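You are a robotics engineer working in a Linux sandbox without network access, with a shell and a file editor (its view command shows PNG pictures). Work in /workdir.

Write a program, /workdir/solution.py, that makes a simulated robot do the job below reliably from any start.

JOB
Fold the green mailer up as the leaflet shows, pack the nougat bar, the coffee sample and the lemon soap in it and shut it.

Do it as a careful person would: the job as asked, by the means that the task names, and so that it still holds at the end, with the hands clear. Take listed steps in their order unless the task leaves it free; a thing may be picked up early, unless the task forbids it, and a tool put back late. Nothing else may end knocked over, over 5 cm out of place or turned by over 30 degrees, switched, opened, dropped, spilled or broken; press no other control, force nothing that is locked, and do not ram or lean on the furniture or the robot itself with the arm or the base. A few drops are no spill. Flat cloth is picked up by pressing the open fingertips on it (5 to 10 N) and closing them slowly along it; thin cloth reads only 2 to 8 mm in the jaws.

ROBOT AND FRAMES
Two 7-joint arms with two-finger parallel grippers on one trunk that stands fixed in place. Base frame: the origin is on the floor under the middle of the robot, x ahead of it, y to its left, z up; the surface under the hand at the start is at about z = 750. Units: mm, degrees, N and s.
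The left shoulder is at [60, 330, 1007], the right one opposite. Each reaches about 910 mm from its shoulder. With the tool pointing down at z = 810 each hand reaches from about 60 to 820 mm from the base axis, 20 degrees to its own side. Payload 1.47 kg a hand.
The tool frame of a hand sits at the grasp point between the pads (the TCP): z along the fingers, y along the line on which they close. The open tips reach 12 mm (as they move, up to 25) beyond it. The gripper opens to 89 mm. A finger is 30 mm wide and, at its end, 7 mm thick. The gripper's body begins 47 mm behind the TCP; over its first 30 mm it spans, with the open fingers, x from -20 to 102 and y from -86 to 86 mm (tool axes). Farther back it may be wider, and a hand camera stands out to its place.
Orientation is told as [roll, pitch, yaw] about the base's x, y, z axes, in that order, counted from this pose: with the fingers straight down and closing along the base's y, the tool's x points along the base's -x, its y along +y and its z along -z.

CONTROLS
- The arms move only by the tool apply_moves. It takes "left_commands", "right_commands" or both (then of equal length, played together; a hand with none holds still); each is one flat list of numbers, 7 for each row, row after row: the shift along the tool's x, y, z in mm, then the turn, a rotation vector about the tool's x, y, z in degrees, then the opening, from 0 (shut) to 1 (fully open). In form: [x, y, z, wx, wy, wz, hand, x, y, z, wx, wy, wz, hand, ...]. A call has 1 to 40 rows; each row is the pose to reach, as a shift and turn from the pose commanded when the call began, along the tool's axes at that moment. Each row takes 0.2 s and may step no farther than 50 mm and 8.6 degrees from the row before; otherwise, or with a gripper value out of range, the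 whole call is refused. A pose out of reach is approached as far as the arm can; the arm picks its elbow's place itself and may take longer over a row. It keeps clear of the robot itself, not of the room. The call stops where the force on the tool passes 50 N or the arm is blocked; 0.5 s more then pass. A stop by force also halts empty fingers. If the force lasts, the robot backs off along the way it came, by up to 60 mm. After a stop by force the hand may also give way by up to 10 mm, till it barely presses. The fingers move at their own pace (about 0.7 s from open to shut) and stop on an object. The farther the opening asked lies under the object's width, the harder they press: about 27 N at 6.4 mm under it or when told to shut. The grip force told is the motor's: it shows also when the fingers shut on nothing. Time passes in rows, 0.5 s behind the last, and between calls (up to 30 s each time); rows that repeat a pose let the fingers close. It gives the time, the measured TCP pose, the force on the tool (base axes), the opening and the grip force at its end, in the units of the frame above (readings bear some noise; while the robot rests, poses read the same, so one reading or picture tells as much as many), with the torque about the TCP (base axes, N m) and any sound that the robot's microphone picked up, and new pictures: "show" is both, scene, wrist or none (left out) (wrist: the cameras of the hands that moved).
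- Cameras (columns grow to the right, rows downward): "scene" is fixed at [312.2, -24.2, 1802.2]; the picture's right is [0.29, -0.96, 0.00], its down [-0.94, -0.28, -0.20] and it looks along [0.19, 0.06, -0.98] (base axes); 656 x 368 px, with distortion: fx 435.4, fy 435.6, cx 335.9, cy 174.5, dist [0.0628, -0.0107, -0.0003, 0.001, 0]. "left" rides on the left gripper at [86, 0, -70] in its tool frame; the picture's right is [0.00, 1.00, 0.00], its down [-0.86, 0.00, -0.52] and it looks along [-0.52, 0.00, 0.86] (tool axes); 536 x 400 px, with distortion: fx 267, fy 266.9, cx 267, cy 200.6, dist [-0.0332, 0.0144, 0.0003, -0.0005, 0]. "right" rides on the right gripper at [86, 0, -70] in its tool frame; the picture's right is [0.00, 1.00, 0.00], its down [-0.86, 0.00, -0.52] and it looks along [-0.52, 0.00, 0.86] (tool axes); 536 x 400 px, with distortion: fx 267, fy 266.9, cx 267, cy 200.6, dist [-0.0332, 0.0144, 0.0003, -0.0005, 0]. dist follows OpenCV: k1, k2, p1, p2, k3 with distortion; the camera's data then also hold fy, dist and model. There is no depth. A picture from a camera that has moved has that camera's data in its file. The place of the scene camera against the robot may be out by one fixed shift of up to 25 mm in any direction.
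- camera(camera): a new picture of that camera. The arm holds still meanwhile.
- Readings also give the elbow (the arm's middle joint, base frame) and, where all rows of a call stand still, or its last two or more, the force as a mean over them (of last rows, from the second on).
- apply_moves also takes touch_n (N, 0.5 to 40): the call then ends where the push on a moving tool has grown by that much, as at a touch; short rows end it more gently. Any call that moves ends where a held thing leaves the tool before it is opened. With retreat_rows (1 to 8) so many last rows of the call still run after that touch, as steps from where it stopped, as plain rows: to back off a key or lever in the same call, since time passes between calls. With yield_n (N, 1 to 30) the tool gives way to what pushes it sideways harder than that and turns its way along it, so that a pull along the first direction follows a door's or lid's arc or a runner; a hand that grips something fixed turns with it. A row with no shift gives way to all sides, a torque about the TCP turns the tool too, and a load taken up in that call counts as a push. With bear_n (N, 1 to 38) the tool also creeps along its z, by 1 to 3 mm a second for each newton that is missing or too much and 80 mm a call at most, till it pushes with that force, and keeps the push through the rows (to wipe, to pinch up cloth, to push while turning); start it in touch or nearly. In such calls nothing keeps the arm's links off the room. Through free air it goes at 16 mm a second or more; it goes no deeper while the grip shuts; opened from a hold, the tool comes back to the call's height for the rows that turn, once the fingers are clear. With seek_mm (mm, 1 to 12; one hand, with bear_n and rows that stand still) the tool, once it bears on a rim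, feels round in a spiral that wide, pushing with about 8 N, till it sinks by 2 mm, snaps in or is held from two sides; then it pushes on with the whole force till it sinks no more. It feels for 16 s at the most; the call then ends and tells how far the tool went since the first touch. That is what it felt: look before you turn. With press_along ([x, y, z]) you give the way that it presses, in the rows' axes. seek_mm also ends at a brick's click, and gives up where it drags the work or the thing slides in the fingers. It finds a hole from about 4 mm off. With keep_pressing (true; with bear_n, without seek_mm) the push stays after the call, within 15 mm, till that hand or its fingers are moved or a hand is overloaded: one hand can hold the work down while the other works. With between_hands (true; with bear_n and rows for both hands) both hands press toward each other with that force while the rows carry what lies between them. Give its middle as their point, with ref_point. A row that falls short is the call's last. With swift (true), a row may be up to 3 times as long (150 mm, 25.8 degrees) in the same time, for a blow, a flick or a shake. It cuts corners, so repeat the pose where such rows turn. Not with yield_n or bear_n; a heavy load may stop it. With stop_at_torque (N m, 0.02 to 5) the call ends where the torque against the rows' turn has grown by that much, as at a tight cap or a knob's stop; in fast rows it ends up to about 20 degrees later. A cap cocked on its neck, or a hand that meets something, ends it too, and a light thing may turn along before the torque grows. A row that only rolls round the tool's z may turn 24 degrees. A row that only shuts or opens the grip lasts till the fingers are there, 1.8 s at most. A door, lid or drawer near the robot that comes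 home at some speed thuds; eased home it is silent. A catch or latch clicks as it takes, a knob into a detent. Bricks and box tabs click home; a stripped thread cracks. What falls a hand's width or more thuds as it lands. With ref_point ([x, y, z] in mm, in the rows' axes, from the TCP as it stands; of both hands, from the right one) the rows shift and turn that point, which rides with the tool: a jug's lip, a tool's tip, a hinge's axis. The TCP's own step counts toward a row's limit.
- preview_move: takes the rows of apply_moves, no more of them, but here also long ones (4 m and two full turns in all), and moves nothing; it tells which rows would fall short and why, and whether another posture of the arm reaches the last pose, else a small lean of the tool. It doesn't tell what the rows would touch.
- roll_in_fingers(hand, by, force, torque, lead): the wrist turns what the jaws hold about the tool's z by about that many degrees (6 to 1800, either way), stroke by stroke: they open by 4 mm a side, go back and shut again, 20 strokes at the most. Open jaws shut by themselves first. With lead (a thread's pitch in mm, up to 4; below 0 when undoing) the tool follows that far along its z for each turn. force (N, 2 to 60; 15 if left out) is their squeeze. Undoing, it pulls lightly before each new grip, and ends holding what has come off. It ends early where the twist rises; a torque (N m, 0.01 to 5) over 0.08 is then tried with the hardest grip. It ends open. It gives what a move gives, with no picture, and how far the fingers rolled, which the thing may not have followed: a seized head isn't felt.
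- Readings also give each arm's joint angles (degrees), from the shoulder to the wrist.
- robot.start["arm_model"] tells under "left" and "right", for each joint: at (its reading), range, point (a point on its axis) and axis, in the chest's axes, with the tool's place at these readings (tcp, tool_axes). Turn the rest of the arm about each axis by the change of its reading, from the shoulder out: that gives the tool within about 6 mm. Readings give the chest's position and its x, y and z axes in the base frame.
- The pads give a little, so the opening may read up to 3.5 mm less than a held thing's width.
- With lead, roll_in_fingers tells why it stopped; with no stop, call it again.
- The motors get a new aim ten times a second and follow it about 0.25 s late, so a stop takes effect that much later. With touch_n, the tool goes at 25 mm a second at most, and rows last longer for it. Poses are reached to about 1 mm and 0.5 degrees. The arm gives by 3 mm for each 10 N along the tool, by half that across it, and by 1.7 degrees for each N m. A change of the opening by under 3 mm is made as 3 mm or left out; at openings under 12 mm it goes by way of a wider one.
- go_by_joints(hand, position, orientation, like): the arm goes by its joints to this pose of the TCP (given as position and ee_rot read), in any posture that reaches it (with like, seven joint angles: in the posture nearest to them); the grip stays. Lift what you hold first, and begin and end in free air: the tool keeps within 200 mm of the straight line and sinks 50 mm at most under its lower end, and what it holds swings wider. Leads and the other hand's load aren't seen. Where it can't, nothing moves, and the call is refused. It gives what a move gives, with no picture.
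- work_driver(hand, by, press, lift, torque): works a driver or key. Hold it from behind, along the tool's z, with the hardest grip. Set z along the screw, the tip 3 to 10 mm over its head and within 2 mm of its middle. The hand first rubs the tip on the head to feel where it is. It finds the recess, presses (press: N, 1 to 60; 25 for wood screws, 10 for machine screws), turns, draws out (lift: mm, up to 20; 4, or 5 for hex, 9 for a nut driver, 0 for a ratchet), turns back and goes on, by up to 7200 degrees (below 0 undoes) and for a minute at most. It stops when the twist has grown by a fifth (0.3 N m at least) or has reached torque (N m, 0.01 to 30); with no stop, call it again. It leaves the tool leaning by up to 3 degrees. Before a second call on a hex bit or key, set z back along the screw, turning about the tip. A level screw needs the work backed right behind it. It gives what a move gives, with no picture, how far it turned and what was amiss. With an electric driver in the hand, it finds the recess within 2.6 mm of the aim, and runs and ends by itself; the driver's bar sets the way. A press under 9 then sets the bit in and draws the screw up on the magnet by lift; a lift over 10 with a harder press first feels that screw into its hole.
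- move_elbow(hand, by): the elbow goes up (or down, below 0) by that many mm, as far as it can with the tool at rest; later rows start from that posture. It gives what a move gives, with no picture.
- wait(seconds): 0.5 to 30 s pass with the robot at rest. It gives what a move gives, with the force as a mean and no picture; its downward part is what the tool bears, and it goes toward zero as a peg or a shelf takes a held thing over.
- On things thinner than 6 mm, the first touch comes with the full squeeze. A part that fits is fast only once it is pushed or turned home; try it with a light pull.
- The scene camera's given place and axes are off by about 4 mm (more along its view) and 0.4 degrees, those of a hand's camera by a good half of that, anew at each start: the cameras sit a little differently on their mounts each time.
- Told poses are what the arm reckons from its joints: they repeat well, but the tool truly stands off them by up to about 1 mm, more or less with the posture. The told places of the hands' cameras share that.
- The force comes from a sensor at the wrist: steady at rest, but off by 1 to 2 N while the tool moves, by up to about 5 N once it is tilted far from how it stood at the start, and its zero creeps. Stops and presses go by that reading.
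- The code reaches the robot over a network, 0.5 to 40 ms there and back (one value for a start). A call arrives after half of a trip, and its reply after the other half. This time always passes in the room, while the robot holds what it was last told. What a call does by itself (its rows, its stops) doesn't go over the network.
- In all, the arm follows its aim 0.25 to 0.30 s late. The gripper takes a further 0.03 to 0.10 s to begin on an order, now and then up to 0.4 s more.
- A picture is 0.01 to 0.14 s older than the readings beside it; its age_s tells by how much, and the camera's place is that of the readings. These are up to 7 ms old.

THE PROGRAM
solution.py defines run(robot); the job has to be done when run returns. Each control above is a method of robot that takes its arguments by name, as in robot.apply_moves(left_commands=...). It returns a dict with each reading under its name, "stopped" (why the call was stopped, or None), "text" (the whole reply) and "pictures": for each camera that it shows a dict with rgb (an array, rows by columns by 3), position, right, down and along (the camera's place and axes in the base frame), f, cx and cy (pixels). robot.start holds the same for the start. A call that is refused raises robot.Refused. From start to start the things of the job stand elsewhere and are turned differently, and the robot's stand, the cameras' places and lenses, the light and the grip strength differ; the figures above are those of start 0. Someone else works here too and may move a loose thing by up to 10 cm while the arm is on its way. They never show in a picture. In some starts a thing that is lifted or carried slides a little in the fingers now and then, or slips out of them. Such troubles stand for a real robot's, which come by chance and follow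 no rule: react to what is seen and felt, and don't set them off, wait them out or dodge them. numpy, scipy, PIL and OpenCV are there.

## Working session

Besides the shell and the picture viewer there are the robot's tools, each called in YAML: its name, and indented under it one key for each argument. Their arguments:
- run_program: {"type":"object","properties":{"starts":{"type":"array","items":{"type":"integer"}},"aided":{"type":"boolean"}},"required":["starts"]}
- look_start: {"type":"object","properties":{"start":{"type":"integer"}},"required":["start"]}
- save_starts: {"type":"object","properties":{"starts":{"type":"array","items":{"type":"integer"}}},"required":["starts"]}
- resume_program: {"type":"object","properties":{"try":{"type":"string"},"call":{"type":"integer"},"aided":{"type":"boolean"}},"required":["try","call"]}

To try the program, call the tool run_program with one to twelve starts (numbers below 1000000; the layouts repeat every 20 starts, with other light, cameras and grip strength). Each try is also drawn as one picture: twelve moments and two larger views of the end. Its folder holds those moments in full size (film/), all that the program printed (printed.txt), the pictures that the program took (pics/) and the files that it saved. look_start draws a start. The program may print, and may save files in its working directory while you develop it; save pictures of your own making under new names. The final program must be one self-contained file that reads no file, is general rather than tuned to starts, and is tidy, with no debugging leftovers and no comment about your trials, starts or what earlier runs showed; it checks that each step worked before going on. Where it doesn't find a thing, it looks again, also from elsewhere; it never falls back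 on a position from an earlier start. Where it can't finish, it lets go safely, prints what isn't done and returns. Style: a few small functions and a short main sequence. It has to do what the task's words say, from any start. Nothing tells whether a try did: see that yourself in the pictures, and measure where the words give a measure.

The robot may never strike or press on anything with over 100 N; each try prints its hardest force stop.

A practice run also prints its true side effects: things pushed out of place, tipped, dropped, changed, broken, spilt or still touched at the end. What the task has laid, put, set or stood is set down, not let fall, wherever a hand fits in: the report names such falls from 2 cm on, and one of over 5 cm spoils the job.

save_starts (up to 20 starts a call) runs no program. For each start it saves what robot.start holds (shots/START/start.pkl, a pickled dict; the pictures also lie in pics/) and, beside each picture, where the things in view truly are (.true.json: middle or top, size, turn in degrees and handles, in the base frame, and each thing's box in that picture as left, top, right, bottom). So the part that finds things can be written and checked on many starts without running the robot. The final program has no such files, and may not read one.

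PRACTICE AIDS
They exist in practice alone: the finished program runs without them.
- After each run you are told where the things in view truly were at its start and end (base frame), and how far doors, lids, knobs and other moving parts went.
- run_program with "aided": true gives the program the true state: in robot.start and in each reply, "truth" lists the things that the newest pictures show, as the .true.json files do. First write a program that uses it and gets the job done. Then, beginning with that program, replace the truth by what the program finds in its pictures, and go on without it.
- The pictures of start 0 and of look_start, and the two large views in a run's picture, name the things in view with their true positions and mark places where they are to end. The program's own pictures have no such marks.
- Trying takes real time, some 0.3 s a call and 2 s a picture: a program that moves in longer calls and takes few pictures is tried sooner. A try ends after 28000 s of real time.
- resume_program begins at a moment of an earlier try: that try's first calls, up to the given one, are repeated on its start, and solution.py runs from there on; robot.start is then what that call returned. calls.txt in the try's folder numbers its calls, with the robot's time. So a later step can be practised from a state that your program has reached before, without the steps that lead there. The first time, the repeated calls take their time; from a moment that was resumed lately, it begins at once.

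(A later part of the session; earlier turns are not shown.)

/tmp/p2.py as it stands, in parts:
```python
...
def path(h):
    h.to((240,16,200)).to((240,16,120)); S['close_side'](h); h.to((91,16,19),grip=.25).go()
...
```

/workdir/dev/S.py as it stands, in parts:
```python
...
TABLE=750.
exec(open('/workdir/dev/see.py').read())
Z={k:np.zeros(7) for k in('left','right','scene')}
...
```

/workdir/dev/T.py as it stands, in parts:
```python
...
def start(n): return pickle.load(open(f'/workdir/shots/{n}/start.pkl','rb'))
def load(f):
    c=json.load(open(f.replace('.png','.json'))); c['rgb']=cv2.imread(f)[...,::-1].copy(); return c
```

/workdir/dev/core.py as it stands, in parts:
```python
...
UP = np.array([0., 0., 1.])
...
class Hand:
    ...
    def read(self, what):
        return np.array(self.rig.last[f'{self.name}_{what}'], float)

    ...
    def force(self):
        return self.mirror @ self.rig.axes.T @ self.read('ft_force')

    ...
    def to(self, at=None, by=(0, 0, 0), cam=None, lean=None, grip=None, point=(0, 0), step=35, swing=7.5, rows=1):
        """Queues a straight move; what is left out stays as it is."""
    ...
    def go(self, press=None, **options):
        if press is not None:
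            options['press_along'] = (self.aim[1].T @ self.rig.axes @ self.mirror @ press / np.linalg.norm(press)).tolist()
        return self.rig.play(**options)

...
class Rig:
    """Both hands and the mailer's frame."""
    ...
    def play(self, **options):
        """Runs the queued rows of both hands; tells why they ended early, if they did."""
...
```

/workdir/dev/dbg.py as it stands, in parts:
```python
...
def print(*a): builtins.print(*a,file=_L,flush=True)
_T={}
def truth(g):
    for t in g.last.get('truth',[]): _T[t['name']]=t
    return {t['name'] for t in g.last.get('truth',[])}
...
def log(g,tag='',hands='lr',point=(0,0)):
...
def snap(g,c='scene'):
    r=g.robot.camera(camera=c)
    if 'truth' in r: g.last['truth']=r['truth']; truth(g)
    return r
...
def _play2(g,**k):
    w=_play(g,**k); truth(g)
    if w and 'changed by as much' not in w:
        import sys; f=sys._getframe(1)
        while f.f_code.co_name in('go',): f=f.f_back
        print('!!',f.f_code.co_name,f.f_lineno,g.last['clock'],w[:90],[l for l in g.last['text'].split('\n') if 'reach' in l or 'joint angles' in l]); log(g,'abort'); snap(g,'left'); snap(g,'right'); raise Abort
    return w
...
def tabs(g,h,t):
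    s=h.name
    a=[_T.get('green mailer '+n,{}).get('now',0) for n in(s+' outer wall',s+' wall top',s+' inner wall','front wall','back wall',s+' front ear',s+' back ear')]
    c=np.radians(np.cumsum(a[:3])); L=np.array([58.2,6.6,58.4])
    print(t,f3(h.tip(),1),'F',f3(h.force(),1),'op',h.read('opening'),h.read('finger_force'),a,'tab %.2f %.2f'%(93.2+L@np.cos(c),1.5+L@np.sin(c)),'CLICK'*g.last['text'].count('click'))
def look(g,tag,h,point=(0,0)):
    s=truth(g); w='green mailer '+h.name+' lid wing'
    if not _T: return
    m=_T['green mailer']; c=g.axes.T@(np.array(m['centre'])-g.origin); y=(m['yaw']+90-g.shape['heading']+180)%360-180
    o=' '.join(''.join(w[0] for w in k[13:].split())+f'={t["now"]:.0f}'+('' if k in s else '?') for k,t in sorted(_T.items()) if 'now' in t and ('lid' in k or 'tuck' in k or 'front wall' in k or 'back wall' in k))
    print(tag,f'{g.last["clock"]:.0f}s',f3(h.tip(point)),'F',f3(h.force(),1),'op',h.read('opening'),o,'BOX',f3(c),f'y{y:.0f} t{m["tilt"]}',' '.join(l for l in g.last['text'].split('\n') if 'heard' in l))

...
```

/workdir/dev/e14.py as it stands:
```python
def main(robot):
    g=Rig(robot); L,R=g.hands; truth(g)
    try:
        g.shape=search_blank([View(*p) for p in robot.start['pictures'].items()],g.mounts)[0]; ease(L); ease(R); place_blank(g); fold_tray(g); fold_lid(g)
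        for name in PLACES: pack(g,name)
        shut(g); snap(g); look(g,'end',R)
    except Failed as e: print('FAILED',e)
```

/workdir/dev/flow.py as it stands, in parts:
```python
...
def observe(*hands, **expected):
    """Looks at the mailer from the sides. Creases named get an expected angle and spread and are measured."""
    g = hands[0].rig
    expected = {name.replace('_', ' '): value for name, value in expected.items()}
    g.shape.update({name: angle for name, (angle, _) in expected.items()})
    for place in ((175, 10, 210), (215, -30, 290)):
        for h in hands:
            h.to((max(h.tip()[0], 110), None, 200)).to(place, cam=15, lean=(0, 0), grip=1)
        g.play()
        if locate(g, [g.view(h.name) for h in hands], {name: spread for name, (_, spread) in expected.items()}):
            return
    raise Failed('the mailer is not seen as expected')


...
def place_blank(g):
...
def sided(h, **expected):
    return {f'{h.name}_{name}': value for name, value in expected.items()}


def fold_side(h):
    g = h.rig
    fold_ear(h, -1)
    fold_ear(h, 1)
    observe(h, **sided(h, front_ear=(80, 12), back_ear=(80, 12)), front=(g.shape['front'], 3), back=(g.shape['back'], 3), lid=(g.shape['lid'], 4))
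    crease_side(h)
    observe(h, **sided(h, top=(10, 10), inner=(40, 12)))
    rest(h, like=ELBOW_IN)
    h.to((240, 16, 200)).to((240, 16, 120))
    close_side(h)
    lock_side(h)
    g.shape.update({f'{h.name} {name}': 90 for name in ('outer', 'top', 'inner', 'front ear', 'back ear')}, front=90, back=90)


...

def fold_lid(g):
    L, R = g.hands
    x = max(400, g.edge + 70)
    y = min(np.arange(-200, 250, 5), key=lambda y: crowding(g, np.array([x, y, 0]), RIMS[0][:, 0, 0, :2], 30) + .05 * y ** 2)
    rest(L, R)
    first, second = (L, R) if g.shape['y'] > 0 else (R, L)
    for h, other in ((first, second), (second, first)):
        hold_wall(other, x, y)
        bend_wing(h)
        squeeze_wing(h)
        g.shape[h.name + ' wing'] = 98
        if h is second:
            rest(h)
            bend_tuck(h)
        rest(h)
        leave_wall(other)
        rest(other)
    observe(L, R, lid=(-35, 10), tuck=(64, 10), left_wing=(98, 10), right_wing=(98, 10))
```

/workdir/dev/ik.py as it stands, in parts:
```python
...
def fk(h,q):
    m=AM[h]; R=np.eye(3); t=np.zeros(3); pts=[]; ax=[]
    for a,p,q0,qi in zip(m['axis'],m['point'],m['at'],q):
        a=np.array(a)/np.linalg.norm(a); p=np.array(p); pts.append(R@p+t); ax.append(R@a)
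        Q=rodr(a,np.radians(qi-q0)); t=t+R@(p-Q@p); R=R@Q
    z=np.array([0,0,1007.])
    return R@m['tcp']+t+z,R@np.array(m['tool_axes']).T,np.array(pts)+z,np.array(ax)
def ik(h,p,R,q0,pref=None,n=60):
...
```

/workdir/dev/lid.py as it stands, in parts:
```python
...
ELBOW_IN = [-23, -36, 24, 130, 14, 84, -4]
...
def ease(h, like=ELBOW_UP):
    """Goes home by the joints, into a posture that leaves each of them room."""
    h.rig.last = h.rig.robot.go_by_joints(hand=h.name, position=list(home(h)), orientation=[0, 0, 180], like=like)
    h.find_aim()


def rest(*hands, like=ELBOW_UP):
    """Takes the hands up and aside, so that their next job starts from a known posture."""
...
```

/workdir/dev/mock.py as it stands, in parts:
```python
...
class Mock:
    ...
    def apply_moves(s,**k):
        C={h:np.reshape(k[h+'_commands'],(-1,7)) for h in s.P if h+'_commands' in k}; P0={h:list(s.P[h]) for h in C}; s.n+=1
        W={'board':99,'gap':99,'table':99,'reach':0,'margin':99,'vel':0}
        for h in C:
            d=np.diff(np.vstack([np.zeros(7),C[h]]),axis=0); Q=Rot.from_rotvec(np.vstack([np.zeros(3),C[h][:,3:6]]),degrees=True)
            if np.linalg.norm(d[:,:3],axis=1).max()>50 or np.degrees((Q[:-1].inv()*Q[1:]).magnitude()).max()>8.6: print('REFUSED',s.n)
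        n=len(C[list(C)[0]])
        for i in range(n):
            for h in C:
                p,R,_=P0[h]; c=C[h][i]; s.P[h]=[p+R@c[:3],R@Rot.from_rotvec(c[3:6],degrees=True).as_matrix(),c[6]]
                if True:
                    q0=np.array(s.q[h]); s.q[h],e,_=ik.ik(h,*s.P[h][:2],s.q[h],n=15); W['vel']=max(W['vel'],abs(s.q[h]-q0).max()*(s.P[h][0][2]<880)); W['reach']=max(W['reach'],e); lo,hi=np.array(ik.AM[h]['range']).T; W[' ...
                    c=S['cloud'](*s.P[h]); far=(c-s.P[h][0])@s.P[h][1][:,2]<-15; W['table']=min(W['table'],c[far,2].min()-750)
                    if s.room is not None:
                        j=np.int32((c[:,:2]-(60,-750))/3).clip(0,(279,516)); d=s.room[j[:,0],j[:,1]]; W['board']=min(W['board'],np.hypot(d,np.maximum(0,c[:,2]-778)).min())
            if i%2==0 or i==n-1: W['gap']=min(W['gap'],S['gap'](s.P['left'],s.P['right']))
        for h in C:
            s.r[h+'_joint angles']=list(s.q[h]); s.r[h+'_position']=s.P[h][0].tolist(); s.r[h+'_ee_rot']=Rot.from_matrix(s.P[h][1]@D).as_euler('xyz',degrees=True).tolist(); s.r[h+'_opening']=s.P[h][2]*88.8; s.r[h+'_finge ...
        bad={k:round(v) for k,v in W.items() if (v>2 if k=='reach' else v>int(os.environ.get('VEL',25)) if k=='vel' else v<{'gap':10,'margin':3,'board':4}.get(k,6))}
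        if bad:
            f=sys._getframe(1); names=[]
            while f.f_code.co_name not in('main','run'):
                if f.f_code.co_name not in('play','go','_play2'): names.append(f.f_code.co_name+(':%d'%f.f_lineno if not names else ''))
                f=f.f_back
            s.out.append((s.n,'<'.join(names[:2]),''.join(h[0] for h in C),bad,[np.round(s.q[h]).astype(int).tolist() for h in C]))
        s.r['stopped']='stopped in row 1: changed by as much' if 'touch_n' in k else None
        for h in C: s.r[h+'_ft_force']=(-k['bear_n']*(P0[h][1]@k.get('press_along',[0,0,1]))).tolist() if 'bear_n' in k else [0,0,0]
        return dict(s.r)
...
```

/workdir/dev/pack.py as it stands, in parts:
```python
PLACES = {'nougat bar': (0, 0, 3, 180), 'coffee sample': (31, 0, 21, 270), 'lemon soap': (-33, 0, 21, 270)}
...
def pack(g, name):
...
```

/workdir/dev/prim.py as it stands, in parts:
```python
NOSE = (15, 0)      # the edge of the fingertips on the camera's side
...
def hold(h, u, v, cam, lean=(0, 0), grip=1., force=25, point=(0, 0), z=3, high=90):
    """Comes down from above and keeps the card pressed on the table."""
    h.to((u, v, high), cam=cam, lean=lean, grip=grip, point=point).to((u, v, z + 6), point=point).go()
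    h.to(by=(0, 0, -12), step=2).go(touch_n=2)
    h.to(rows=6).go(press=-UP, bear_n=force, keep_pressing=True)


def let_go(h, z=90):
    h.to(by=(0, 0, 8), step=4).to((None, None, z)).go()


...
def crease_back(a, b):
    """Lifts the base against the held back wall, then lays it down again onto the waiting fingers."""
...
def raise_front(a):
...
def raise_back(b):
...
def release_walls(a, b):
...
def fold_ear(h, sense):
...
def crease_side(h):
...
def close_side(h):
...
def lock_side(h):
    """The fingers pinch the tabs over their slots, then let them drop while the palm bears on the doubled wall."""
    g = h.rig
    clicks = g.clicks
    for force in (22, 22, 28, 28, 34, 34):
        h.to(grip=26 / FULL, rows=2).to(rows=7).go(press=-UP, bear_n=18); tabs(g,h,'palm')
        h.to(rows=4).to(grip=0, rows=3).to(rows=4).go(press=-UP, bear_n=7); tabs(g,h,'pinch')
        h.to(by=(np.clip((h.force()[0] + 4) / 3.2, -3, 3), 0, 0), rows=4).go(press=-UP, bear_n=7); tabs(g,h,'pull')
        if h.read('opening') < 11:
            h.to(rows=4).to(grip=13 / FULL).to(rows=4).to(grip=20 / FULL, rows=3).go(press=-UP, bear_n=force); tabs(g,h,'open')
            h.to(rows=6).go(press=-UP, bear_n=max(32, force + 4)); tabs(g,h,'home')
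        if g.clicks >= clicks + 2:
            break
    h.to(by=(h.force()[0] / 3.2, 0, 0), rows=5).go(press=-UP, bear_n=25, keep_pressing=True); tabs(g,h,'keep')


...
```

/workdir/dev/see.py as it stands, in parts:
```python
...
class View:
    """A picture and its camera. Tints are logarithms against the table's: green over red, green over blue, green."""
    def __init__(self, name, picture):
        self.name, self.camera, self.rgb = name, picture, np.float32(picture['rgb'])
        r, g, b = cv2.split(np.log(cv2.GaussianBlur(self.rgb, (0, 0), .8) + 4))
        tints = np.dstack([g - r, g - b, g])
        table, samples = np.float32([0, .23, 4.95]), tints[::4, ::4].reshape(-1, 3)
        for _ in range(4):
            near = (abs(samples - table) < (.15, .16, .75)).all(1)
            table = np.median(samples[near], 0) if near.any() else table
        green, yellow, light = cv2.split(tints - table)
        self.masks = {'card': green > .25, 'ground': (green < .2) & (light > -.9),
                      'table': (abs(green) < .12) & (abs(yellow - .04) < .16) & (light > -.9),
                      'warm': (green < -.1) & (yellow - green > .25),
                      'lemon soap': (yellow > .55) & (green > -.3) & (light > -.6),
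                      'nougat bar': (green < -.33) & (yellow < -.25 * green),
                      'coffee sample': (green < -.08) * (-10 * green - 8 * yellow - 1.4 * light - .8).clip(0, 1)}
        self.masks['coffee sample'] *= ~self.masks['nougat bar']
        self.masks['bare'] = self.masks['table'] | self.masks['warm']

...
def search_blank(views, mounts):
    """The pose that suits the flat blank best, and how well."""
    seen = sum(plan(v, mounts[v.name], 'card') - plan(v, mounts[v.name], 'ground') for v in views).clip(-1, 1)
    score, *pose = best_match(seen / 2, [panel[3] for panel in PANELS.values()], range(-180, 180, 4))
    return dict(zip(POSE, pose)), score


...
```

View /workdir/v/a.png

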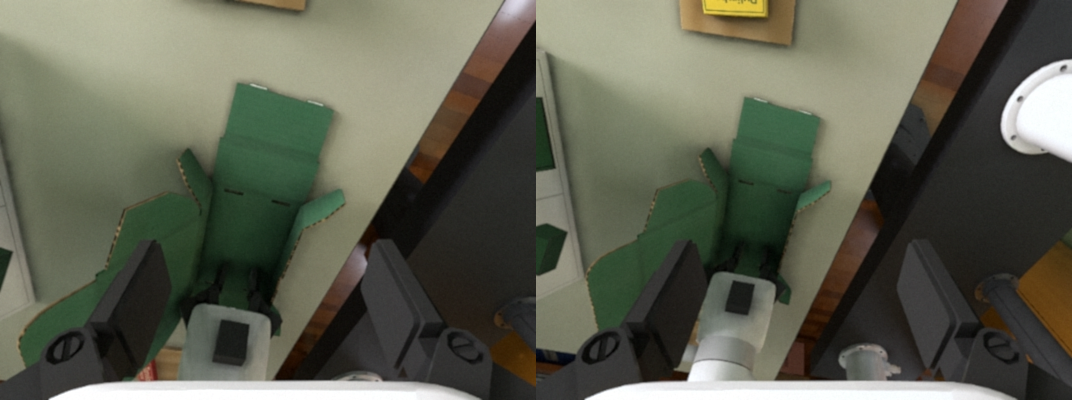

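```bash
cd /workdir && python3 - <<'E'
s=open('dev/see.py').read()
s=s.replace("self.masks['bare'] = self.masks['table'] | self.masks['warm']","self.masks['bare'] = (self.masks['table'] | self.masks['warm']) & (np.arange(len(g))[:, None] < 265)")
open('dev/see.py','w').write(s)
s=open('dev/flow.py').read()
a=s.index("def fold_side(h):"); b=s.index("def fold_lid(g):")
s=s[:a]+'''def raise_walls(g):
    L, R = g.hands
    R.to((150, -100, 150), cam=90)
    L.to((100, 60, 150), cam=90).go()
    crease_back(R, L)
    raise_front(R)
    raise_back(L)
    release_walls(R, L)
    rest(L, R)
    observe(L, R, front=(92, 8), back=(88, 8), lid=(-22, 12), **{f'{s}_{e}_ear': (-40, 15) for s in ('left', 'right') for e in ('front', 'back')})


def fold_ears(h, holder):
    g = h.rig
    hold(holder, 58, -4, 0, lean=(10, 0), grip=.4, point=NOSE, high=130, force=30); log(g,'hold')
    observe(h)
    fold_ear(h, -1)
    fold_ear(h, 1)
    observe(h, **sided(h, front_ear=(80, 12), back_ear=(80, 12)), front=(g.shape['front'], 3), back=(g.shape['back'], 3), lid=(g.shape['lid'], 4))


def fold_side(h):
    g = h.rig
    crease_side(h)
    observe(h, **sided(h, top=(10, 10), inner=(40, 12)))
    rest(h, like=ELBOW_IN)
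    h.to((240, 16, 200)).to((240, 16, 120))
    close_side(h)
    lock_side(h)
    g.shape.update({f'{h.name} {name}': 90 for name in ('outer', 'top', 'inner', 'front ear', 'back ear')}, front=90, back=90)


def ears(g):
    L, R = g.hands
    fold_ears(L, R)
    let_go(R, 130)
    rest(L, R)
    fold_ears(R, L)


def right_side(g):
    fold_side(g.right)


def left_side(g):
    L, R = g.hands
    let_go(L, 110)
    rest(L)
    observe(L, lid=(g.shape['lid'], 8), left_front_ear=(g.shape['left front ear'], 8), left_back_ear=(g.shape['left back ear'], 8))
    fold_side(L)
    for h in g.hands:
        h.to(by=(0, 0, 10), grip=.35, step=4).to(by=(0, -10, 70)).to((150, -40, 160))
    g.play()
    rest(L, R)
    observe(L, R, lid=(g.shape['lid'], 10))


'''+s[b:]
open('dev/flow.py','w').write(s)
open('dev/e14.py','w').write('''
def begin(g):
    g.shape=search_blank([View(*p) for p in g.robot.start['pictures'].items()],g.mounts)[0]; ease(g.left); ease(g.right); place_blank(g)
def end(g): snap(g); look(g,'end',g.right)
STAGES=[begin,raise_walls,ears,right_side,left_side,fold_lid,*[lambda g,n=n:pack(g,n) for n in PLACES],shut,end]
def main(robot):
    import pickle,glob
    g=Rig(robot); truth(g); first=0
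    def key(): return '%.1f_%.0f'%(g.last['clock'],sum(g.last['right_joint angles']))
    if g.last['clock']>1:
        first,d,hs,T=pickle.load(open(sorted(glob.glob(f'/workdir/runs/*/st_{key()}.pkl'))[-1],'rb')); _T.update(T); truth(g)
        d['overview']=[View(*p) for p in d['overview']]; g.__dict__.update(d)
        for h,x in zip(g.hands,hs): h.grip,h.aim,h.unsure=x
    try:
        for i,f in list(enumerate(STAGES))[first:]:
            print('==',i,f.__name__,g.last['clock'])
            if i and hasattr(g,'overview') and hasattr(g.overview[0],'camera'):
                pickle.dump((i,dict(shape=g.shape,mounts=g.mounts,edge=g.edge,room=g.room,clicks=g.clicks,overview=[(v.name,v.camera) for v in g.overview]),[(h.grip,h.aim,h.unsure) for h in g.hands],_T),open(f'st_{key()}.pkl','wb'))
            f(g)
    except Failed as e: print('FAILED',e)
''')
E
cat > dev/C <<'E'
#!/usr/bin/env python3
"resume points of a run: stage -> call"
import sys,glob,re
r=sorted(glob.glob('/workdir/runs/'+(sys.argv[1] if sys.argv[1:] else '')+'*'))[-1]
C=[l.split() for l in open(r+'/calls.txt') if l[0].isdigit()]
print(r.split('/')[-1],*[f'{l.split()[2]}:{max([c[0] for c in C if abs(float(c[1])-float(l.split()[3]))<.06 and c[3]!="camera"],key=int,default=0)}' for l in open(r+'/log.txt') if l[:2]=='=='])
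E
chmod +x dev/C; dev/B see prim lid shut flow pack e14; VEL=999 python3 dev/mock.py 19 13 11 1
```

```text
== 19 calls 215 at 432 8 6 [405 -10] [400 0]
== 13 calls 215 at 394 215 24 [355 193] [400 60]
== 11 calls 219 at 528 61 -11 [490 139] [425 0]
== 1 calls 215 at 402 -1 -0 [355 1] [400 0]
```

run_program:
  starts: [19]
  aided: true

```text
start 19: the program ran to its end; ended at 386 s after 155 calls; force stops 0; side effects: sample box right roll is still touched; sample box left inner is still touched; picture: runs/067_start19/film.png
truly, at the start (base frame, mm): green mailer middle [435.0, 9.0, 751.0], turned -84.0 degrees; nougat bar middle [524.0, 352.0, 767.0], turned 99.0 degrees; green mailer inside top [439.0, 10.0, 753.0], turned -84.0 degrees; coffee sample middle [514.0, -423.0, 767.0], turned 5.0 degrees; lemon soap middle [499.0, -332.0, 767.0], turned 14.0 degrees; green mailer left outer wall middle [421.0, 131.0, 751.0], turned to -0.0 degrees (shut 90.0, open 0.0); green mailer left back ear middle [508.0, 134.0, 751.0], turned to 0.0 degrees (shut 90.0, open 0.0); green mailer left wall top middle [418.0, 163.0, 751.0], turned to 0.0 degrees (shut 90.0, open 0.0); green mailer left inner wall middle [414.0, 195.0, 751.0], turned to 0.0 degrees (shut 90.0, open 0.0); green mailer back wall middle [522.0, 19.0, 751.0], turned to -0.0 degrees (shut 90.0, open 0.0); green mailer left front ear middle [336.0, 115.0, 751.0], turned to -0.0 degrees (shut 90.0, open 0.0); green mailer front wall middle [348.0, 0.0, 751.0], turned to 0.0 degrees (shut 90.0, open 0.0); green mailer left lid wing middle [598.0, 131.0, 751.0], turned to 0.0 degrees (shut 90.0, open 0.0); green mailer lid middle [608.0, 28.0, 751.0], turned to -0.0 degrees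 (shut 90.0, open 0.0); green mailer right inner wall middle [455.0, -176.0, 751.0], turned to 0.0 degrees (shut 90.0, open 0.0); green mailer right outer wall middle [448.0, -112.0, 751.0], turned to -0.0 degrees (shut 90.0, open 0.0)
truly, at the end (base frame, mm): green mailer middle [415.0, -21.0, 751.0], turned -91.0 degrees; nougat bar middle [524.0, 352.0, 767.0], turned 99.0 degrees; green mailer inside top [419.0, -22.0, 753.0], turned -91.0 degrees; coffee sample middle [514.0, -423.0, 767.0], turned 5.0 degrees; lemon soap middle [499.0, -332.0, 767.0], turned 14.0 degrees; green mailer right inner wall middle [413.0, -108.0, 781.0], turned to 88.7 degrees (shut 90.0, open 0.0); green mailer right outer wall middle [413.0, -115.0, 781.0], turned to 90.4 degrees (shut 90.0, open 0.0); green mailer left wall top middle [417.0, 68.0, 809.0], turned to 99.3 degrees (shut 90.0, open 0.0); green mailer right wall top middle [413.0, -111.0, 809.0], turned to 91.7 degrees (shut 90.0, open 0.0); green mailer left inner wall middle [416.0, 41.0, 792.0], turned to 24.9 degrees (shut 90.0, open 0.0); green mailer left outer wall middle [417.0, 72.0, 781.0], turned to 90.3 degrees (shut 90.0, open 0.0); green mailer right back ear middle [447.0, -112.0, 780.0], turned to 90.0 degrees (shut 90.0, open 0.0); green mailer right front ear middle [379.0, -111.0, 780.0], turned to 90.0 degrees (shut 90.0, open 0.0); green mailer left back ear middle [451.0, 68.0, 780.0], turned to 89.8 degrees (shut 90.0, open 0.0); green mailer back wall middle [475.0, -23.0, 781.0], turned to 87.8 degrees (shut 90.0, open 0.0); green mailer front wall middle [355.0, -20.0, 780.0], turned to 88.1 degrees (shut 90.0, open 0.0)
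truly, parts that move: green mailer left outer wall turns from 90 (shut) to 0 (open) degrees: -0 at the start, -0 to 90.4 on the way, 90.3 at the end; green mailer left back ear turns from 90 (shut) to 0 (open) degrees: 0 at the start, -78.3 to 154.5 on the way, 89.8 at the end; green mailer left wall top turns from 90 (shut) to 0 (open) degrees: 0 at the start, 0 to 99.3 on the way, 99.3 at the end; green mailer left inner wall turns from 90 (shut) to 0 (open) degrees: 0 at the start, 0 to 25 on the way, 24.9 at the end; green mailer back wall turns from 90 (shut) to 0 (open) degrees: -0 at the start, -0 to 162.9 on the way, 87.8 at the end; green mailer left front ear turns from 90 (shut) to 0 (open) degrees: -0 at the start, -77.6 to 159.5 on the way, 89.8 at the end; green mailer front wall turns from 90 (shut) to 0 (open) degrees: 0 at the start, 0 to 161.9 on the way, 88.1 at the end; green mailer left lid wing turns from 90 (shut) to 0 (open) degrees: 0 at the start, 0 to 0.4 on the way, 0.3 at the end
```

```bash
cd /workdir && dev/C; dev/L 230 | sed -n '/== 2/,$p' | sed 's/bw=[0-9?]* fw=[0-9?]* //' | cut -c1-200 | grep -v "^off\|^edge" | tail -48; dev/V -2 -1
```

```text
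067_start19 begin:0 raise_walls:23 ears:65 right_side:97 left_side:130
== 2 ears 157.8
hold    164s |l 178.5 11.3 210.2 F 0.2 0.3 0.0 |r 41.4 -3.2 4.3 F 6.7 -7.6 29.7 | lbe=-40? lfe=-43 l=-27 rbe=-40 rfe=-43 
SEE l 165s n151 r0.007 at 409 -16 0.9 err 2.2 2.3 0.9 sd 0.4 0.4 |
ear     176s |l 55.1 -34.4 21.2 F 0.9 0.7 0.0 | lbe=-40 lfe=160 l=-27 rbe=-40 rfe=-43 
ear     189s |l 54.4 35.2 21.4 F 0.5 -0.7 -0.1 | lbe=154 lfe=81 l=-27? rbe=-40 rfe=-43 
SEE l 194s n160 r0.004 at 410 -17 0.2 err 1.1 0.2 0.2 sd 0.7 0.7 | lfe=79~12(80) lbe=81~12(79) f=91~1(89) b=82~1(82) l=-27~1(-27)
hold    212s |l 42.1 -1.7 4.6 F 6.3 -8.0 30.4 |r 252.9 -41.6 276.0 F -0.5 0.1 -0.2 | lbe=79 lfe=80 l=-27 rbe=-40? rfe=-43 
SEE r 215s n168 r0.010 at 409 -19 -0.1 err 0.5 -2.3 -0.1 sd 0.4 0.4 |
ear     227s |r 53.9 -30.9 20.6 F -0.2 0.8 -0.2 | lbe=79 lfe=80 l=-27? rbe=-40 rfe=155 
ear     241s |r 54.5 38.5 20.8 F -0.9 -0.9 -0.4 | lbe=79 lfe=80 l=-27? rbe=156 rfe=81 
SEE r 248s n180 r0.012 at 412 -20 -0.7 err 2.3 -1.6 -0.7 sd 0.7 0.6 | rfe=79~12(73) rbe=79~12(82) f=85~1(86) b=76~1(75) l=-27~1(-27)
== 3 right_side 247.9
second  261s |r 214.7 -23.7 1.5 F 7.0 1.3 0.0 | lbe=79 lfe=80 l=-27 rbe=82? rfe=73 riw=2 row=3 rwt=3 BOX -2 -1 1 y1 t0 
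buckle  263s |r 212.6 -25.9 9.1 F 9.6 -1.8 1.6 | lbe=79 lfe=80 l=-27 rbe=82? rfe=73 riw=10 rwt=10 BOX -2 -1 1 y1 t0 
fold88  267s |r 156.8 1.2 52.6 F 1.4 -0.4 0.3 | lbe=79 lfe=80 l=-27? rbe=82 rfe=73 riw=72 row=4 rwt=15 BOX -2 -1 1 y1 t0 
SEE r 276s n185 r0.009 at 414 -18 -0.9 err 3.0 -0.2 -0.9 sd 0.4 0.6 | rt=3~7(3) ri=37~8(34)
0,62    286s |r 174.7 16.2 41.6 F -0.1 -0.4 -1.0 | lbe=79 lfe=80 l=-27? rbe=82 rfe=73 riw=50 row=12 rwt=8 BOX 1 -2 1 y1 t0 
45,80   289s |r 111.1 15.5 85.4 F -0.2 -2.1 0.9 | lbe=79 lfe=80 l=-27? rbe=82 rfe=84 riw=55 row=66 rwt=10 BOX 1 -2 1 y1 t0 
86,95   294s |r 49.5 15.3 67.1 F -0.9 -1.9 1.3 | lbe=79 lfe=80 l=-27? rbe=91 rfe=90 riw=88 row=90 rwt=14 BOX 1 -2 1 y1 t0 
90,158  297s |r 58.1 15.8 38.1 F -6.7 -1.1 19.4 | lbe=79 lfe=80 l=-27? rbe=90 rfe=90 riw=119 row=90 rwt=24 BOX 1 -2 1 y1 t0 
near    299s |r 80.6 16.2 33.3 F -12.7 -0.7 15.5 | lbe=79 lfe=80 l=-27? rbe=89 rfe=90 riw=115 row=90 rwt=35 BOX 1 -2 1 y1 t0 
palm 83.2 17.0 19.6 F -12.8 3.8 11.1 op 26.5 2.6 [89.4, 47.4, 114.1, 82.2, 80.0, 89.4, 89.3] tab 69.89 9.03 
pinch 90.2 16.9 18.9 F -3.5 -1.0 8.5 op 9.7 20.0 [90.5, 55.7, 123.0, 82.3, 81.4, 90.0, 90.0] tab 86.39 4.98 
pull 90.5 16.9 18.8 F -3.8 1.3 7.0 op 9.2 19.2 [90.4, 58.3, 121.2, 82.3, 81.8, 89.9, 90.0] tab 87.05 4.73 
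open 90.4 16.4 16.6 F -3.6 -3.0 21.8 op 19.6 0.1 [90.0, 66.5, 107.1, 82.6, 82.6, 89.6, 89.6] tab 80.64 4.30 
home 90.0 16.3 15.6 F -3.5 -5.5 31.7 op 19.6 0.3 [90.0, 70.8, 102.7, 83.0, 83.0, 89.6, 89.6] tab 80.36 3.85 
palm 90.7 16.8 16.3 F -3.6 -0.5 16.2 op 26.0 0.0 [89.3, 71.9, 101.6, 83.1, 83.1, 89.4, 89.4] tab 80.34 3.88 
pinch 91.2 17.0 17.3 F -5.2 5.0 5.5 op 9.2 27.6 [89.9, 71.7, 108.4, 83.2, 83.2, 89.6, 89.6] tab 87.04 3.38 
pull 91.6 17.1 17.3 F -3.7 0.5 3.1 op 9.7 27.5 [89.8, 73.7, 106.5, 83.3, 83.3, 89.5, 89.5] tab 87.07 3.17 
open 91.1 16.6 14.7 F -2.0 -2.0 21.8 op 20.4 0.1 [89.9, 85.9, 94.5, 88.2, 88.0, 89.6, 89.6] tab 87.03 1.78 CLICKCLICK
home 91.2 16.5 13.6 F -2.2 -6.1 32.6 op 20.4 0.1 [89.9, 91.5, 89.0, 88.2, 88.0, 89.6, 89.6] tab 87.11 1.14 
keep 91.4 16.8 14.0 F -1.7 -2.4 24.9 op 20.4 0.1 [89.7, 91.5, 89.0, 88.2, 88.0, 89.5, 89.5] tab 87.11 1.16 
== 4 left_side 327.1
SEE l 338s n205 r0.006 at 415 -18 -0.2 err 1.6 1.8 0.8 sd 0.4 0.5 | l=-29~0(-27) lfe=80~8(80) lbe=81~8(79)
second  352s |l 214.3 -24.4 1.8 F 6.1 1.1 0.8 | lbe=79? lfe=80? liw=3 low=3 lwt=3 l=-27? rbe=90 rfe=90 riw=89 row=90 rwt=92 BOX 2 -1 1 y-1 t0 
buckle  353s |l 211.5 -24.9 9.5 F 8.3 -0.0 1.5 | lbe=79? lfe=80? liw=9 lwt=9 l=-27? rbe=90 rfe=90 riw=89 row=90 rwt=92 BOX 3 -1 1 y-1 t0 
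fold88  358s |l 158.1 1.6 52.1 F 1.7 0.6 1.2 | lbe=79 lfe=80 liw=18 low=3 lwt=64 l=-27? rbe=90 rfe=90 riw=89 row=90 rwt=92 BOX 3 -1 1 y-1 t0 
SEE l 366s n202 r0.005 at 415 -21 -0.6 err 1.4 0.3 0.4 sd 0.3 0.5 | lt=2~7(30) li=39~8(7)
0,62    376s |l 175.5 16.0 41.4 F 1.4 0.1 -0.1 | lbe=79 lfe=80 liw=10 low=9 lwt=43 l=-27? rbe=90 rfe=90 riw=89 row=90 rwt=92 BOX 0 -1 3 y-0 t1 
45,80   379s |l 111.8 15.2 84.7 F 1.6 -0.8 1.1 | lbe=86 lfe=87 liw=11 low=63 lwt=50 l=-27? rbe=90 rfe=90 riw=89 row=90 rwt=92 
86,95   384s |l 50.9 15.3 67.2 F 1.5 0.5 2.1 | lbe=90 lfe=90 liw=14 low=90 lwt=81 l=-27? rbe=90 rfe=90 riw=89 row=90 rwt=92 
!! close_side 647 385.9 out of reach ['left_joint angles: [120.6, 36.0, -65.7, 138.4, 138.8, 3.4, -66.9]', 'left hand out of reach, approached as far as the arm can: row 5 (row 5: the arm would meet t
abort   386s |l 76.9 15.3 41.6 F -1.3 0.9 1.7 |r 89.0 16.1 14.0 F -1.3 0.6 24.1 | lbe=90 lfe=90 liw=25 low=90 lwt=99 l=-27? rbe=90 rfe=90 riw=89 row=90 rwt=92 left hand out of reach, approached as far
['190_left.png', '191_right.png']
```

View /workdir/v/a.png

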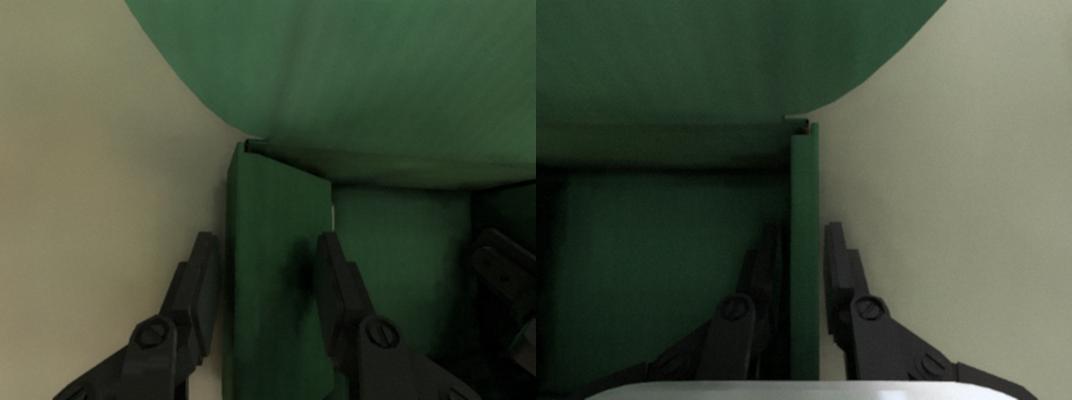

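```bash
cd /workdir && grep "!!" runs/067*/log.txt; sed -n 1,200p dev/post.py | head -50; grep -n "def \|LIM\|range" dev/ik.py; tail -28 runs/067*/calls.txt | cut -c1-80 | paste - - - - ; python3 - <<'E'
import pickle
S=pickle.load(open('/workdir/shots/19/start.pkl','rb')); print(S['arm_model']['left']['range'], S['arm_model']['right']['range']); print(S['arm_model']['left'])
E
```

```text
!! close_side 647 385.9 out of reach ['left_joint angles: [120.6, 36.0, -65.7, 138.4, 138.8, 3.4, -66.9]', 'left hand out of reach, approached as far as the arm can: row 5 (row 5: the arm would meet the other arm; short by 1.0 mm and 3.0 degrees)', 'right_joint angles: [-60.8, -42.7, 119.5, 142.9, 117.5, 1.4, -44.9]']
"""posture study: python3 dev/post.py"""
import sys,pickle,os
sys.path.insert(0,'/workdir/dev')
import numpy as np, ik
os.chdir('/tmp'); S={}; exec(open('/workdir/solution.py').read(),S)
S['look']=S['log']=S['tabs']=S['print']=S['wait']=lambda *a:0
class Rb: start=pickle.load(open('/workdir/shots/19/start.pkl','rb'))
def rows(fn,hand,x,y,first):
    g=S['Rig'](Rb); g.shape.update(x=x,y=y,heading=0); h=getattr(g,hand); out=[]
    def play(**k):
        out.extend(h.rows); h.aim=h.rows[-1][:2]; h.grip=h.rows[-1][2]; h.rows=[]; h.unsure=False
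    g.play=play; first(h); h.go(); out[:]=out[-1:]; fn(h); return out
def track(hand,R,q):
    lo,hi=np.array(ik.AM[hand]['range']).T; E=0; M=99; V=0; Z=1e9; Q=[]
    for p,A,_ in R:
        q2,e,pts=ik.ik(hand,p,A,q,n=15); V=max(V,abs(q2-q).max()); q=q2; E=max(E,e); M=min(M,np.minimum(q-lo,hi-q).min()); Z=min(Z,pts[3,2]); Q.append(q)
    return E,M,V,Z,np.array(Q)
def family(hand,p,A,q,step=12):
    lo,hi=np.array(ik.AM[hand]['range']).T; q=ik.follow(hand,p,A,q)[0]; out=[q]
    for sg in(1,-1):
        c=q.copy(); prev=None; L=[]
        for i in range(400):
            P,Q,pts,ax=ik.fk(hand,c); n=np.linalg.svd(np.vstack([np.cross(ax,P-pts).T/300,ax.T]))[2][-1]
            n=n*(np.sign(n@prev) if prev is not None else sg*np.sign(n[2])); prev=n
            c2=c+3*n
            if (c2<lo).any() or (c2>hi).any(): break
            c=ik.ik(hand,p,A,c2)[0]
            if i%step==step-1: L.append(c)
        out=out+L if sg>0 else L[::-1]+out
    return out
if __name__=='__main__':
  for x,y in((355,30),(490,0),(355,-190)):
    R=rows(S['close_side'],'right',x,y,lambda h:h.to((240,16,120),cam=90,lean=(0,0)))
    print(x,y)
    for q in family('right',*R[0][:2],S['EASY'])[:16]:
        E,M,V,Z,Q=track('right',R,q); print(np.round(q).astype(int),ik.fk('right',q)[2][3].round(),'err %.0f margin %.0f vel %.0f z %.0f'%(E,M,V,Z),np.round(Q[-1]).astype(int))
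5:def rodr(a,t):
7:def fk(h,q):
14:def ik(h,p,R,q0,pref=None,n=60):
15:    q=np.array(q0,float); lo,hi=np.array(AM[h]['range']).T
16:    for i in range(n):
21:        for _ in range(3):
28:def follow(h,p,R,q):
30:    for k in range(1,n+1): q,e,pts=ik(h,P+(p-P)*k/n,Rot.from_rotvec(rv*k/n).as_matrix()@Q,q)
128 323.8 s apply_moves	129 325.6 s apply_moves	130 327.1 s apply_moves	131 328.7 s apply_moves
132 330.0 s apply_moves	133 332.7 s apply_moves	134 335.0 s go_by_joints	135 338.1 s apply_moves
136 338.1 s camera	137 343.9 s apply_moves	138 345.6 s apply_moves	139 346.7 s apply_moves
140 347.9 s apply_moves	141 349.8 s apply_moves	142 351.6 s apply_moves	143 353.1 s apply_moves
144 357.5 s apply_moves	145 360.1 s apply_moves	146 365.8 s apply_moves	147 365.8 s camera
148 367.9 s apply_moves	149 370.2 s go_by_joints	150 375.8 s apply_moves	151 379.2 s apply_moves
152 384.4 s apply_moves	153 385.9 s apply_moves	154 385.9 s camera	155 385.9 s camera
[[-175.0, 175.0], [-116.0, 118.0], [-175.0, 175.0], [-3.0, 181.0], [-175.0, 175.0], [-95.0, 178.0], [-175.0, 175.0]] [[-175.0, 175.0], [-116.0, 118.0], [-175.0, 175.0], [-3.0, 181.0], [-175.0, 175.0], [-95.0, 178.0], [-175.0, 175.0]]
{'at': [26.81, -4.43, 2.79, 119.19, 0.24, 65.24, -150.5], 'range': [[-175.0, 175.0], [-116.0, 118.0], [-175.0, 175.0], [-3.0, 181.0], [-175.0, 175.0], [-95.0, 178.0], [-175.0, 175.0]], 'point': [[60.0, 330.0, 0.0], [60.0, 330.0, 0.0], [39.8, 340.2, 292.1], [85.3, 314.3, 296.2], [384.1, 144.9, 223.1], [384.1, 144.9, 223.1], [450.2, 107.5, 126.1]], 'axis': [[0.0, 0.0, -1.0], [0.4511, 0.8925, 0.0], [0.069, -0.0349, -0.997], [0.4939, 0.8695, 0.0038], [-0.7904, 0.4471, 0.4188], [0.4924, 0.8704, 0.0], [0.0, 0.0001, 1.0]], 'slides': [False, False, False, False, False, False, False], 'tcp': [450.3, 107.5, -23.7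], 'tool_axes': [[-1.0, 0.0, 0.0], [0.0, 1.0, -0.0001], [0.0, -0.0001, -1.0]]}
```

```bash
cd /workdir && cat >> dev/ik.py <<'E'
def arms(ql,qr):
    C=[]
    for h,q in(('left',ql),('right',qr)):
        P,Q,pts,ax=fk(h,np.array(q,float)); k=np.linspace(0,1,9)[:,None]
        C.append(np.vstack([a+k*(b-a) for a,b in((pts[0],pts[3]),(pts[3],pts[4]),(pts[4],pts[6]))]))
    return np.linalg.norm(C[0][:,None]-C[1],axis=2).min()
E
python3 - <<'E'
import sys; sys.path.insert(0,'/workdir/dev'); import ik,numpy as np
l,r=[120.6, 36.0, -65.7, 138.4, 138.8, 3.4, -66.9],[-60.8, -42.7, 119.5, 142.9, 117.5, 1.4, -44.9]
print(ik.fk('left',np.array(l))[2].round(),ik.fk('right',np.array(r))[2].round(),ik.arms(l,r))
s=open('dev/mock.py').read()
s=s.replace("W={'board':99,","W={'arms':999,'board':99,").replace("            if i%2==0 or i==n-1: W['gap']","            W['arms']=min(W['arms'],ik.arms(s.q['left'],s.q['right']))\n            if i%2==0 or i==n-1: W['gap']").replace("{'gap':10,","{'arms':175,'gap':10,")
open('dev/mock.py','w').write(s)
E
VEL=999 python3 dev/mock.py 19 13
```

```text
[[  60.  330. 1007.]
 [  60.  330. 1007.]
 [ -28.  182. 1244.]
 [   5.  142. 1231.]
 [ 241.   32.  997.]
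 [ 241.   32.  997.]
 [ 325.   87.  925.]] [[  60. -330. 1007.]
 [  60. -330. 1007.]
 [ -37. -157. 1222.]
 [  -6. -118. 1205.]
 [ 225.  -53.  949.]
 [ 225.  -53.  949.]
 [ 326. -108.  904.]] 98.61414328474355
== 19 calls 215 at 432 8 6 [405 -10] [400 0]
 21 crease_back:542<raise_walls r {'arms': 157}
 99 close_side:647<fold_side r {'arms': 155, 'margin': 0}
 101 lock:80<fold_side r {'arms': 159, 'margin': 0}
 102 let_go:501<left_side l {'arms': 152}
 117 close_side:647<fold_side l {'arms': 170, 'margin': 0}
 120 lock:80<fold_side l {'arms': 43, 'margin': 0}
 121 left_side:959 lr {'arms': 43, 'margin': 0}
== 13 calls 215 at 394 215 24 [355 193] [400 60]
 14 lift_edge:512<scoop r {'arms': 173}
 19 scoop:524<crease_back r {'arms': 147}
 21 crease_back:542<raise_walls r {'arms': 129}
 70 fold_ear:616<fold_ears l {'arms': 175}
 99 close_side:647<fold_side r {'arms': 133}
 101 lock:80<fold_side r {'arms': 143}
 102 let_go:501<left_side l {'arms': 145}
```

```bash
cd /workdir && python3 - <<'E'
s=open('dev/ik.py').read()
s=s.replace("    return np.linalg.norm(C[0][:,None]-C[1],axis=2).min()","    r=np.r_[np.full(9,62),np.linspace(62,45,9),np.full(9,45)]\n    return (np.linalg.norm(C[0][:,None]-C[1],axis=2)-r[:,None]-r).min()")
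open('dev/ik.py','w').write(s)
s=open('dev/mock.py').read()
s=s.replace("'arms':175","'arms':40")
open('dev/mock.py','w').write(s)
s=open('dev/flow.py').read()
s=s.replace("""def fold_ears(h, holder):
    g = h.rig
    hold(holder, 58, -4, 0, lean=(10, 0), grip=.4, point=NOSE, high=130, force=30); log(g,'hold')
    observe(h)
""","""def hold_floor(h):
    hold(h, 54, -4, 0, lean=(10, 0), grip=.4, point=NOSE, high=130, force=30); log(h.rig,'hold')


def fold_ears(h):
    g = h.rig
    observe(h)
""")
s=s.replace(", front=(g.shape['front'], 3), back=(g.shape['back'], 3), lid=(g.shape['lid'], 4))",")")
s=s.replace("""    fold_ears(L, R)
    let_go(R, 130)
    rest(L, R)
    fold_ears(R, L)
""","""    hold_floor(R)
    fold_ears(L)
    let_go(R, 130)
    rest(L, R)
    hold_floor(L)
    fold_ears(R)
""")
s=s.replace("""    g.shape.update({f'{h.name} {name}': 90 for name in ('outer', 'top', 'inner', 'front ear', 'back ear')}, front=90, back=90)
""","""    g.shape.update({f'{h.name} {name}': 90 for name in ('outer', 'top', 'inner', 'front ear', 'back ear')}, front=89, back=89)
    h.to(by=(0, 0, 10), grip=.35, step=4).to(by=(0, -10, 70)).to((170, -40, 160)).go()
    rest(h)
""")
a=s.index("def right_side(g):"); b=s.index("def fold_lid(g):")
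s=s[:a]+'''def right_side(g):
    fold_side(g.right)
    let_go(g.left, 130)
    rest(g.left)
    observe(*g.hands)


def left_side(g):
    L, R = g.hands
    hold_floor(R)
    observe(L)
    fold_side(L)
    let_go(R, 130)
    rest(R)
    observe(L, R)


'''+s[b:]
s=s.replace("""    expected = {name.replace('_', ' '): value for name, value in expected.items()}
""","""    loose = {name: (g.shape.get(name, 0), spread) for name, spread in (('front', 3), ('back', 3), ('lid', 5))}
    expected = {**loose, **{name.replace('_', ' '): value for name, value in expected.items()}}
""")
open('dev/flow.py','w').write(s)
s=open('dev/prim.py').read()
s=s.replace("""    h.to(by=(h.force()[0] / 3.2, 0, 0), rows=5).go(press=-UP, bear_n=25, keep_pressing=True); tabs(g,h,'keep')
""","")
open('dev/prim.py','w').write(s)
E
dev/B see prim lid shut flow pack e14; VEL=999 python3 dev/mock.py $(seq 0 19) | grep -B1 "^ "
```

```text
== 3 calls 223 at 472 59 -5 [440 49] [400 0]
 127 fold_side:940<left_side l {'reach': 18, 'margin': 1}
== 4 calls 223 at 493 72 34 [440 50] [400 0]
 127 fold_side:940<left_side l {'reach': 18, 'margin': 1}
--
== 7 calls 219 at 428 -50 -1 [428 -50] [400 0]
 92 close_side:647<fold_side r {'board': 2}
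 98 fold_side:940<right_side r {'reach': 18, 'margin': 1}
== 8 calls 223 at 415 30 14 [415 -20] [400 0]
 102 fold_side:940<right_side r {'reach': 19, 'margin': 1}
--
== 11 calls 227 at 528 61 -11 [490 139] [425 0]
 25 crease_back:542<raise_walls r {'arms': 11}
 131 fold_side:940<left_side l {'reach': 13, 'margin': 0}
== 12 calls 227 at 515 155 20 [490 81] [425 0]
 25 crease_back:542<raise_walls r {'arms': 23}
 103 close_side:647<fold_side r {'arms': 40, 'margin': 0}
== 13 calls 223 at 394 215 24 [355 193] [400 60]
 21 crease_back:542<raise_walls r {'arms': 35}
 102 fold_side:940<right_side r {'arms': 24}
--
== 17 calls 223 at 426 76 -20 [416 133] [400 0]
 21 crease_back:542<raise_walls r {'arms': 30}
 96 close_side:647<fold_side r {'board': 3}
 101 lock:80<fold_side r {'arms': 36}
 102 fold_side:940<right_side r {'arms': 31}
```

```bash
cd /workdir && python3 - <<'E'
s=open('dev/flow.py').read()
s=s.replace("""    L, R = g.hands
    R.to((150, -100, 150), cam=90)
    L.to((100, 60, 150), cam=90).go()
    crease_back(R, L)
    raise_front(R)
    raise_back(L)
    release_walls(R, L)
    rest(L, R)
    observe(L, R, front""","""    near, far = by_nearness(g)
    near.to((150, -100, 150), cam=90)
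    far.to((100, 60, 150), cam=90).go()
    crease_back(near, far)
    raise_front(near)
    raise_back(far)
    release_walls(near, far)
    rest(near, far)
    observe(near, far, front""")
s=s.replace("def raise_walls(g):","def by_nearness(g):\n    return g.hands if g.shape['y'] > 0 else g.hands[::-1]\n\n\ndef raise_walls(g):")
s=s.replace("first, second = (L, R) if g.shape['y'] > 0 else (R, L)","first, second = by_nearness(g)")
open('dev/flow.py','w').write(s)
s=open('dev/dbg.py').read()
s=s.replace("        print('!!',f","        if w=='out of reach': print('!!',f.f_code.co_name,f.f_lineno,[l[60:] for l in g.last['text'].split('\\n') if 'reach' in l]); return\n        print('!!',f")
open('dev/dbg.py','w').write(s)
E
dev/B see prim lid shut flow pack e14; VEL=999 python3 dev/mock.py $(seq 0 19) | grep -v "fold_side:" | grep -B1 "^ "
```

```text
== 7 calls 219 at 428 -50 -1 [428 -50] [400 0]
 92 close_side:648<fold_side r {'board': 2}
--
== 11 calls 227 at 528 61 -11 [490 139] [425 0]
 15 hold:496<crease_back r {'reach': 22}
 27 let_go:502<crease_back r {'reach': 18}
 48 raise_back:592<raise_walls r {'reach': 64}
 50 flatten:560<raise_back r {'reach': 51}
 63 release_walls:606<raise_walls lr {'reach': 140, 'margin': 1}
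== 12 calls 227 at 515 155 20 [490 81] [425 0]
 48 raise_back:592<raise_walls r {'reach': 24}
 50 flatten:560<raise_back r {'reach': 9}
 63 release_walls:606<raise_walls lr {'reach': 158, 'margin': 1}
 103 close_side:648<fold_side r {'arms': 40, 'margin': 0}
== 13 calls 223 at 394 215 24 [355 193] [400 60]
 20 scoop:526<crease_back l {'reach': 19, 'margin': 0}
 21 crease_back:543<raise_walls l {'reach': 51, 'margin': 0}
 59 release_walls:606<raise_walls lr {'reach': 28, 'margin': 0}
--
== 17 calls 223 at 426 76 -20 [416 133] [400 0]
 59 release_walls:606<raise_walls lr {'reach': 201}
 96 close_side:648<fold_side r {'board': 3}
 101 lock:80<fold_side r {'arms': 36}
```

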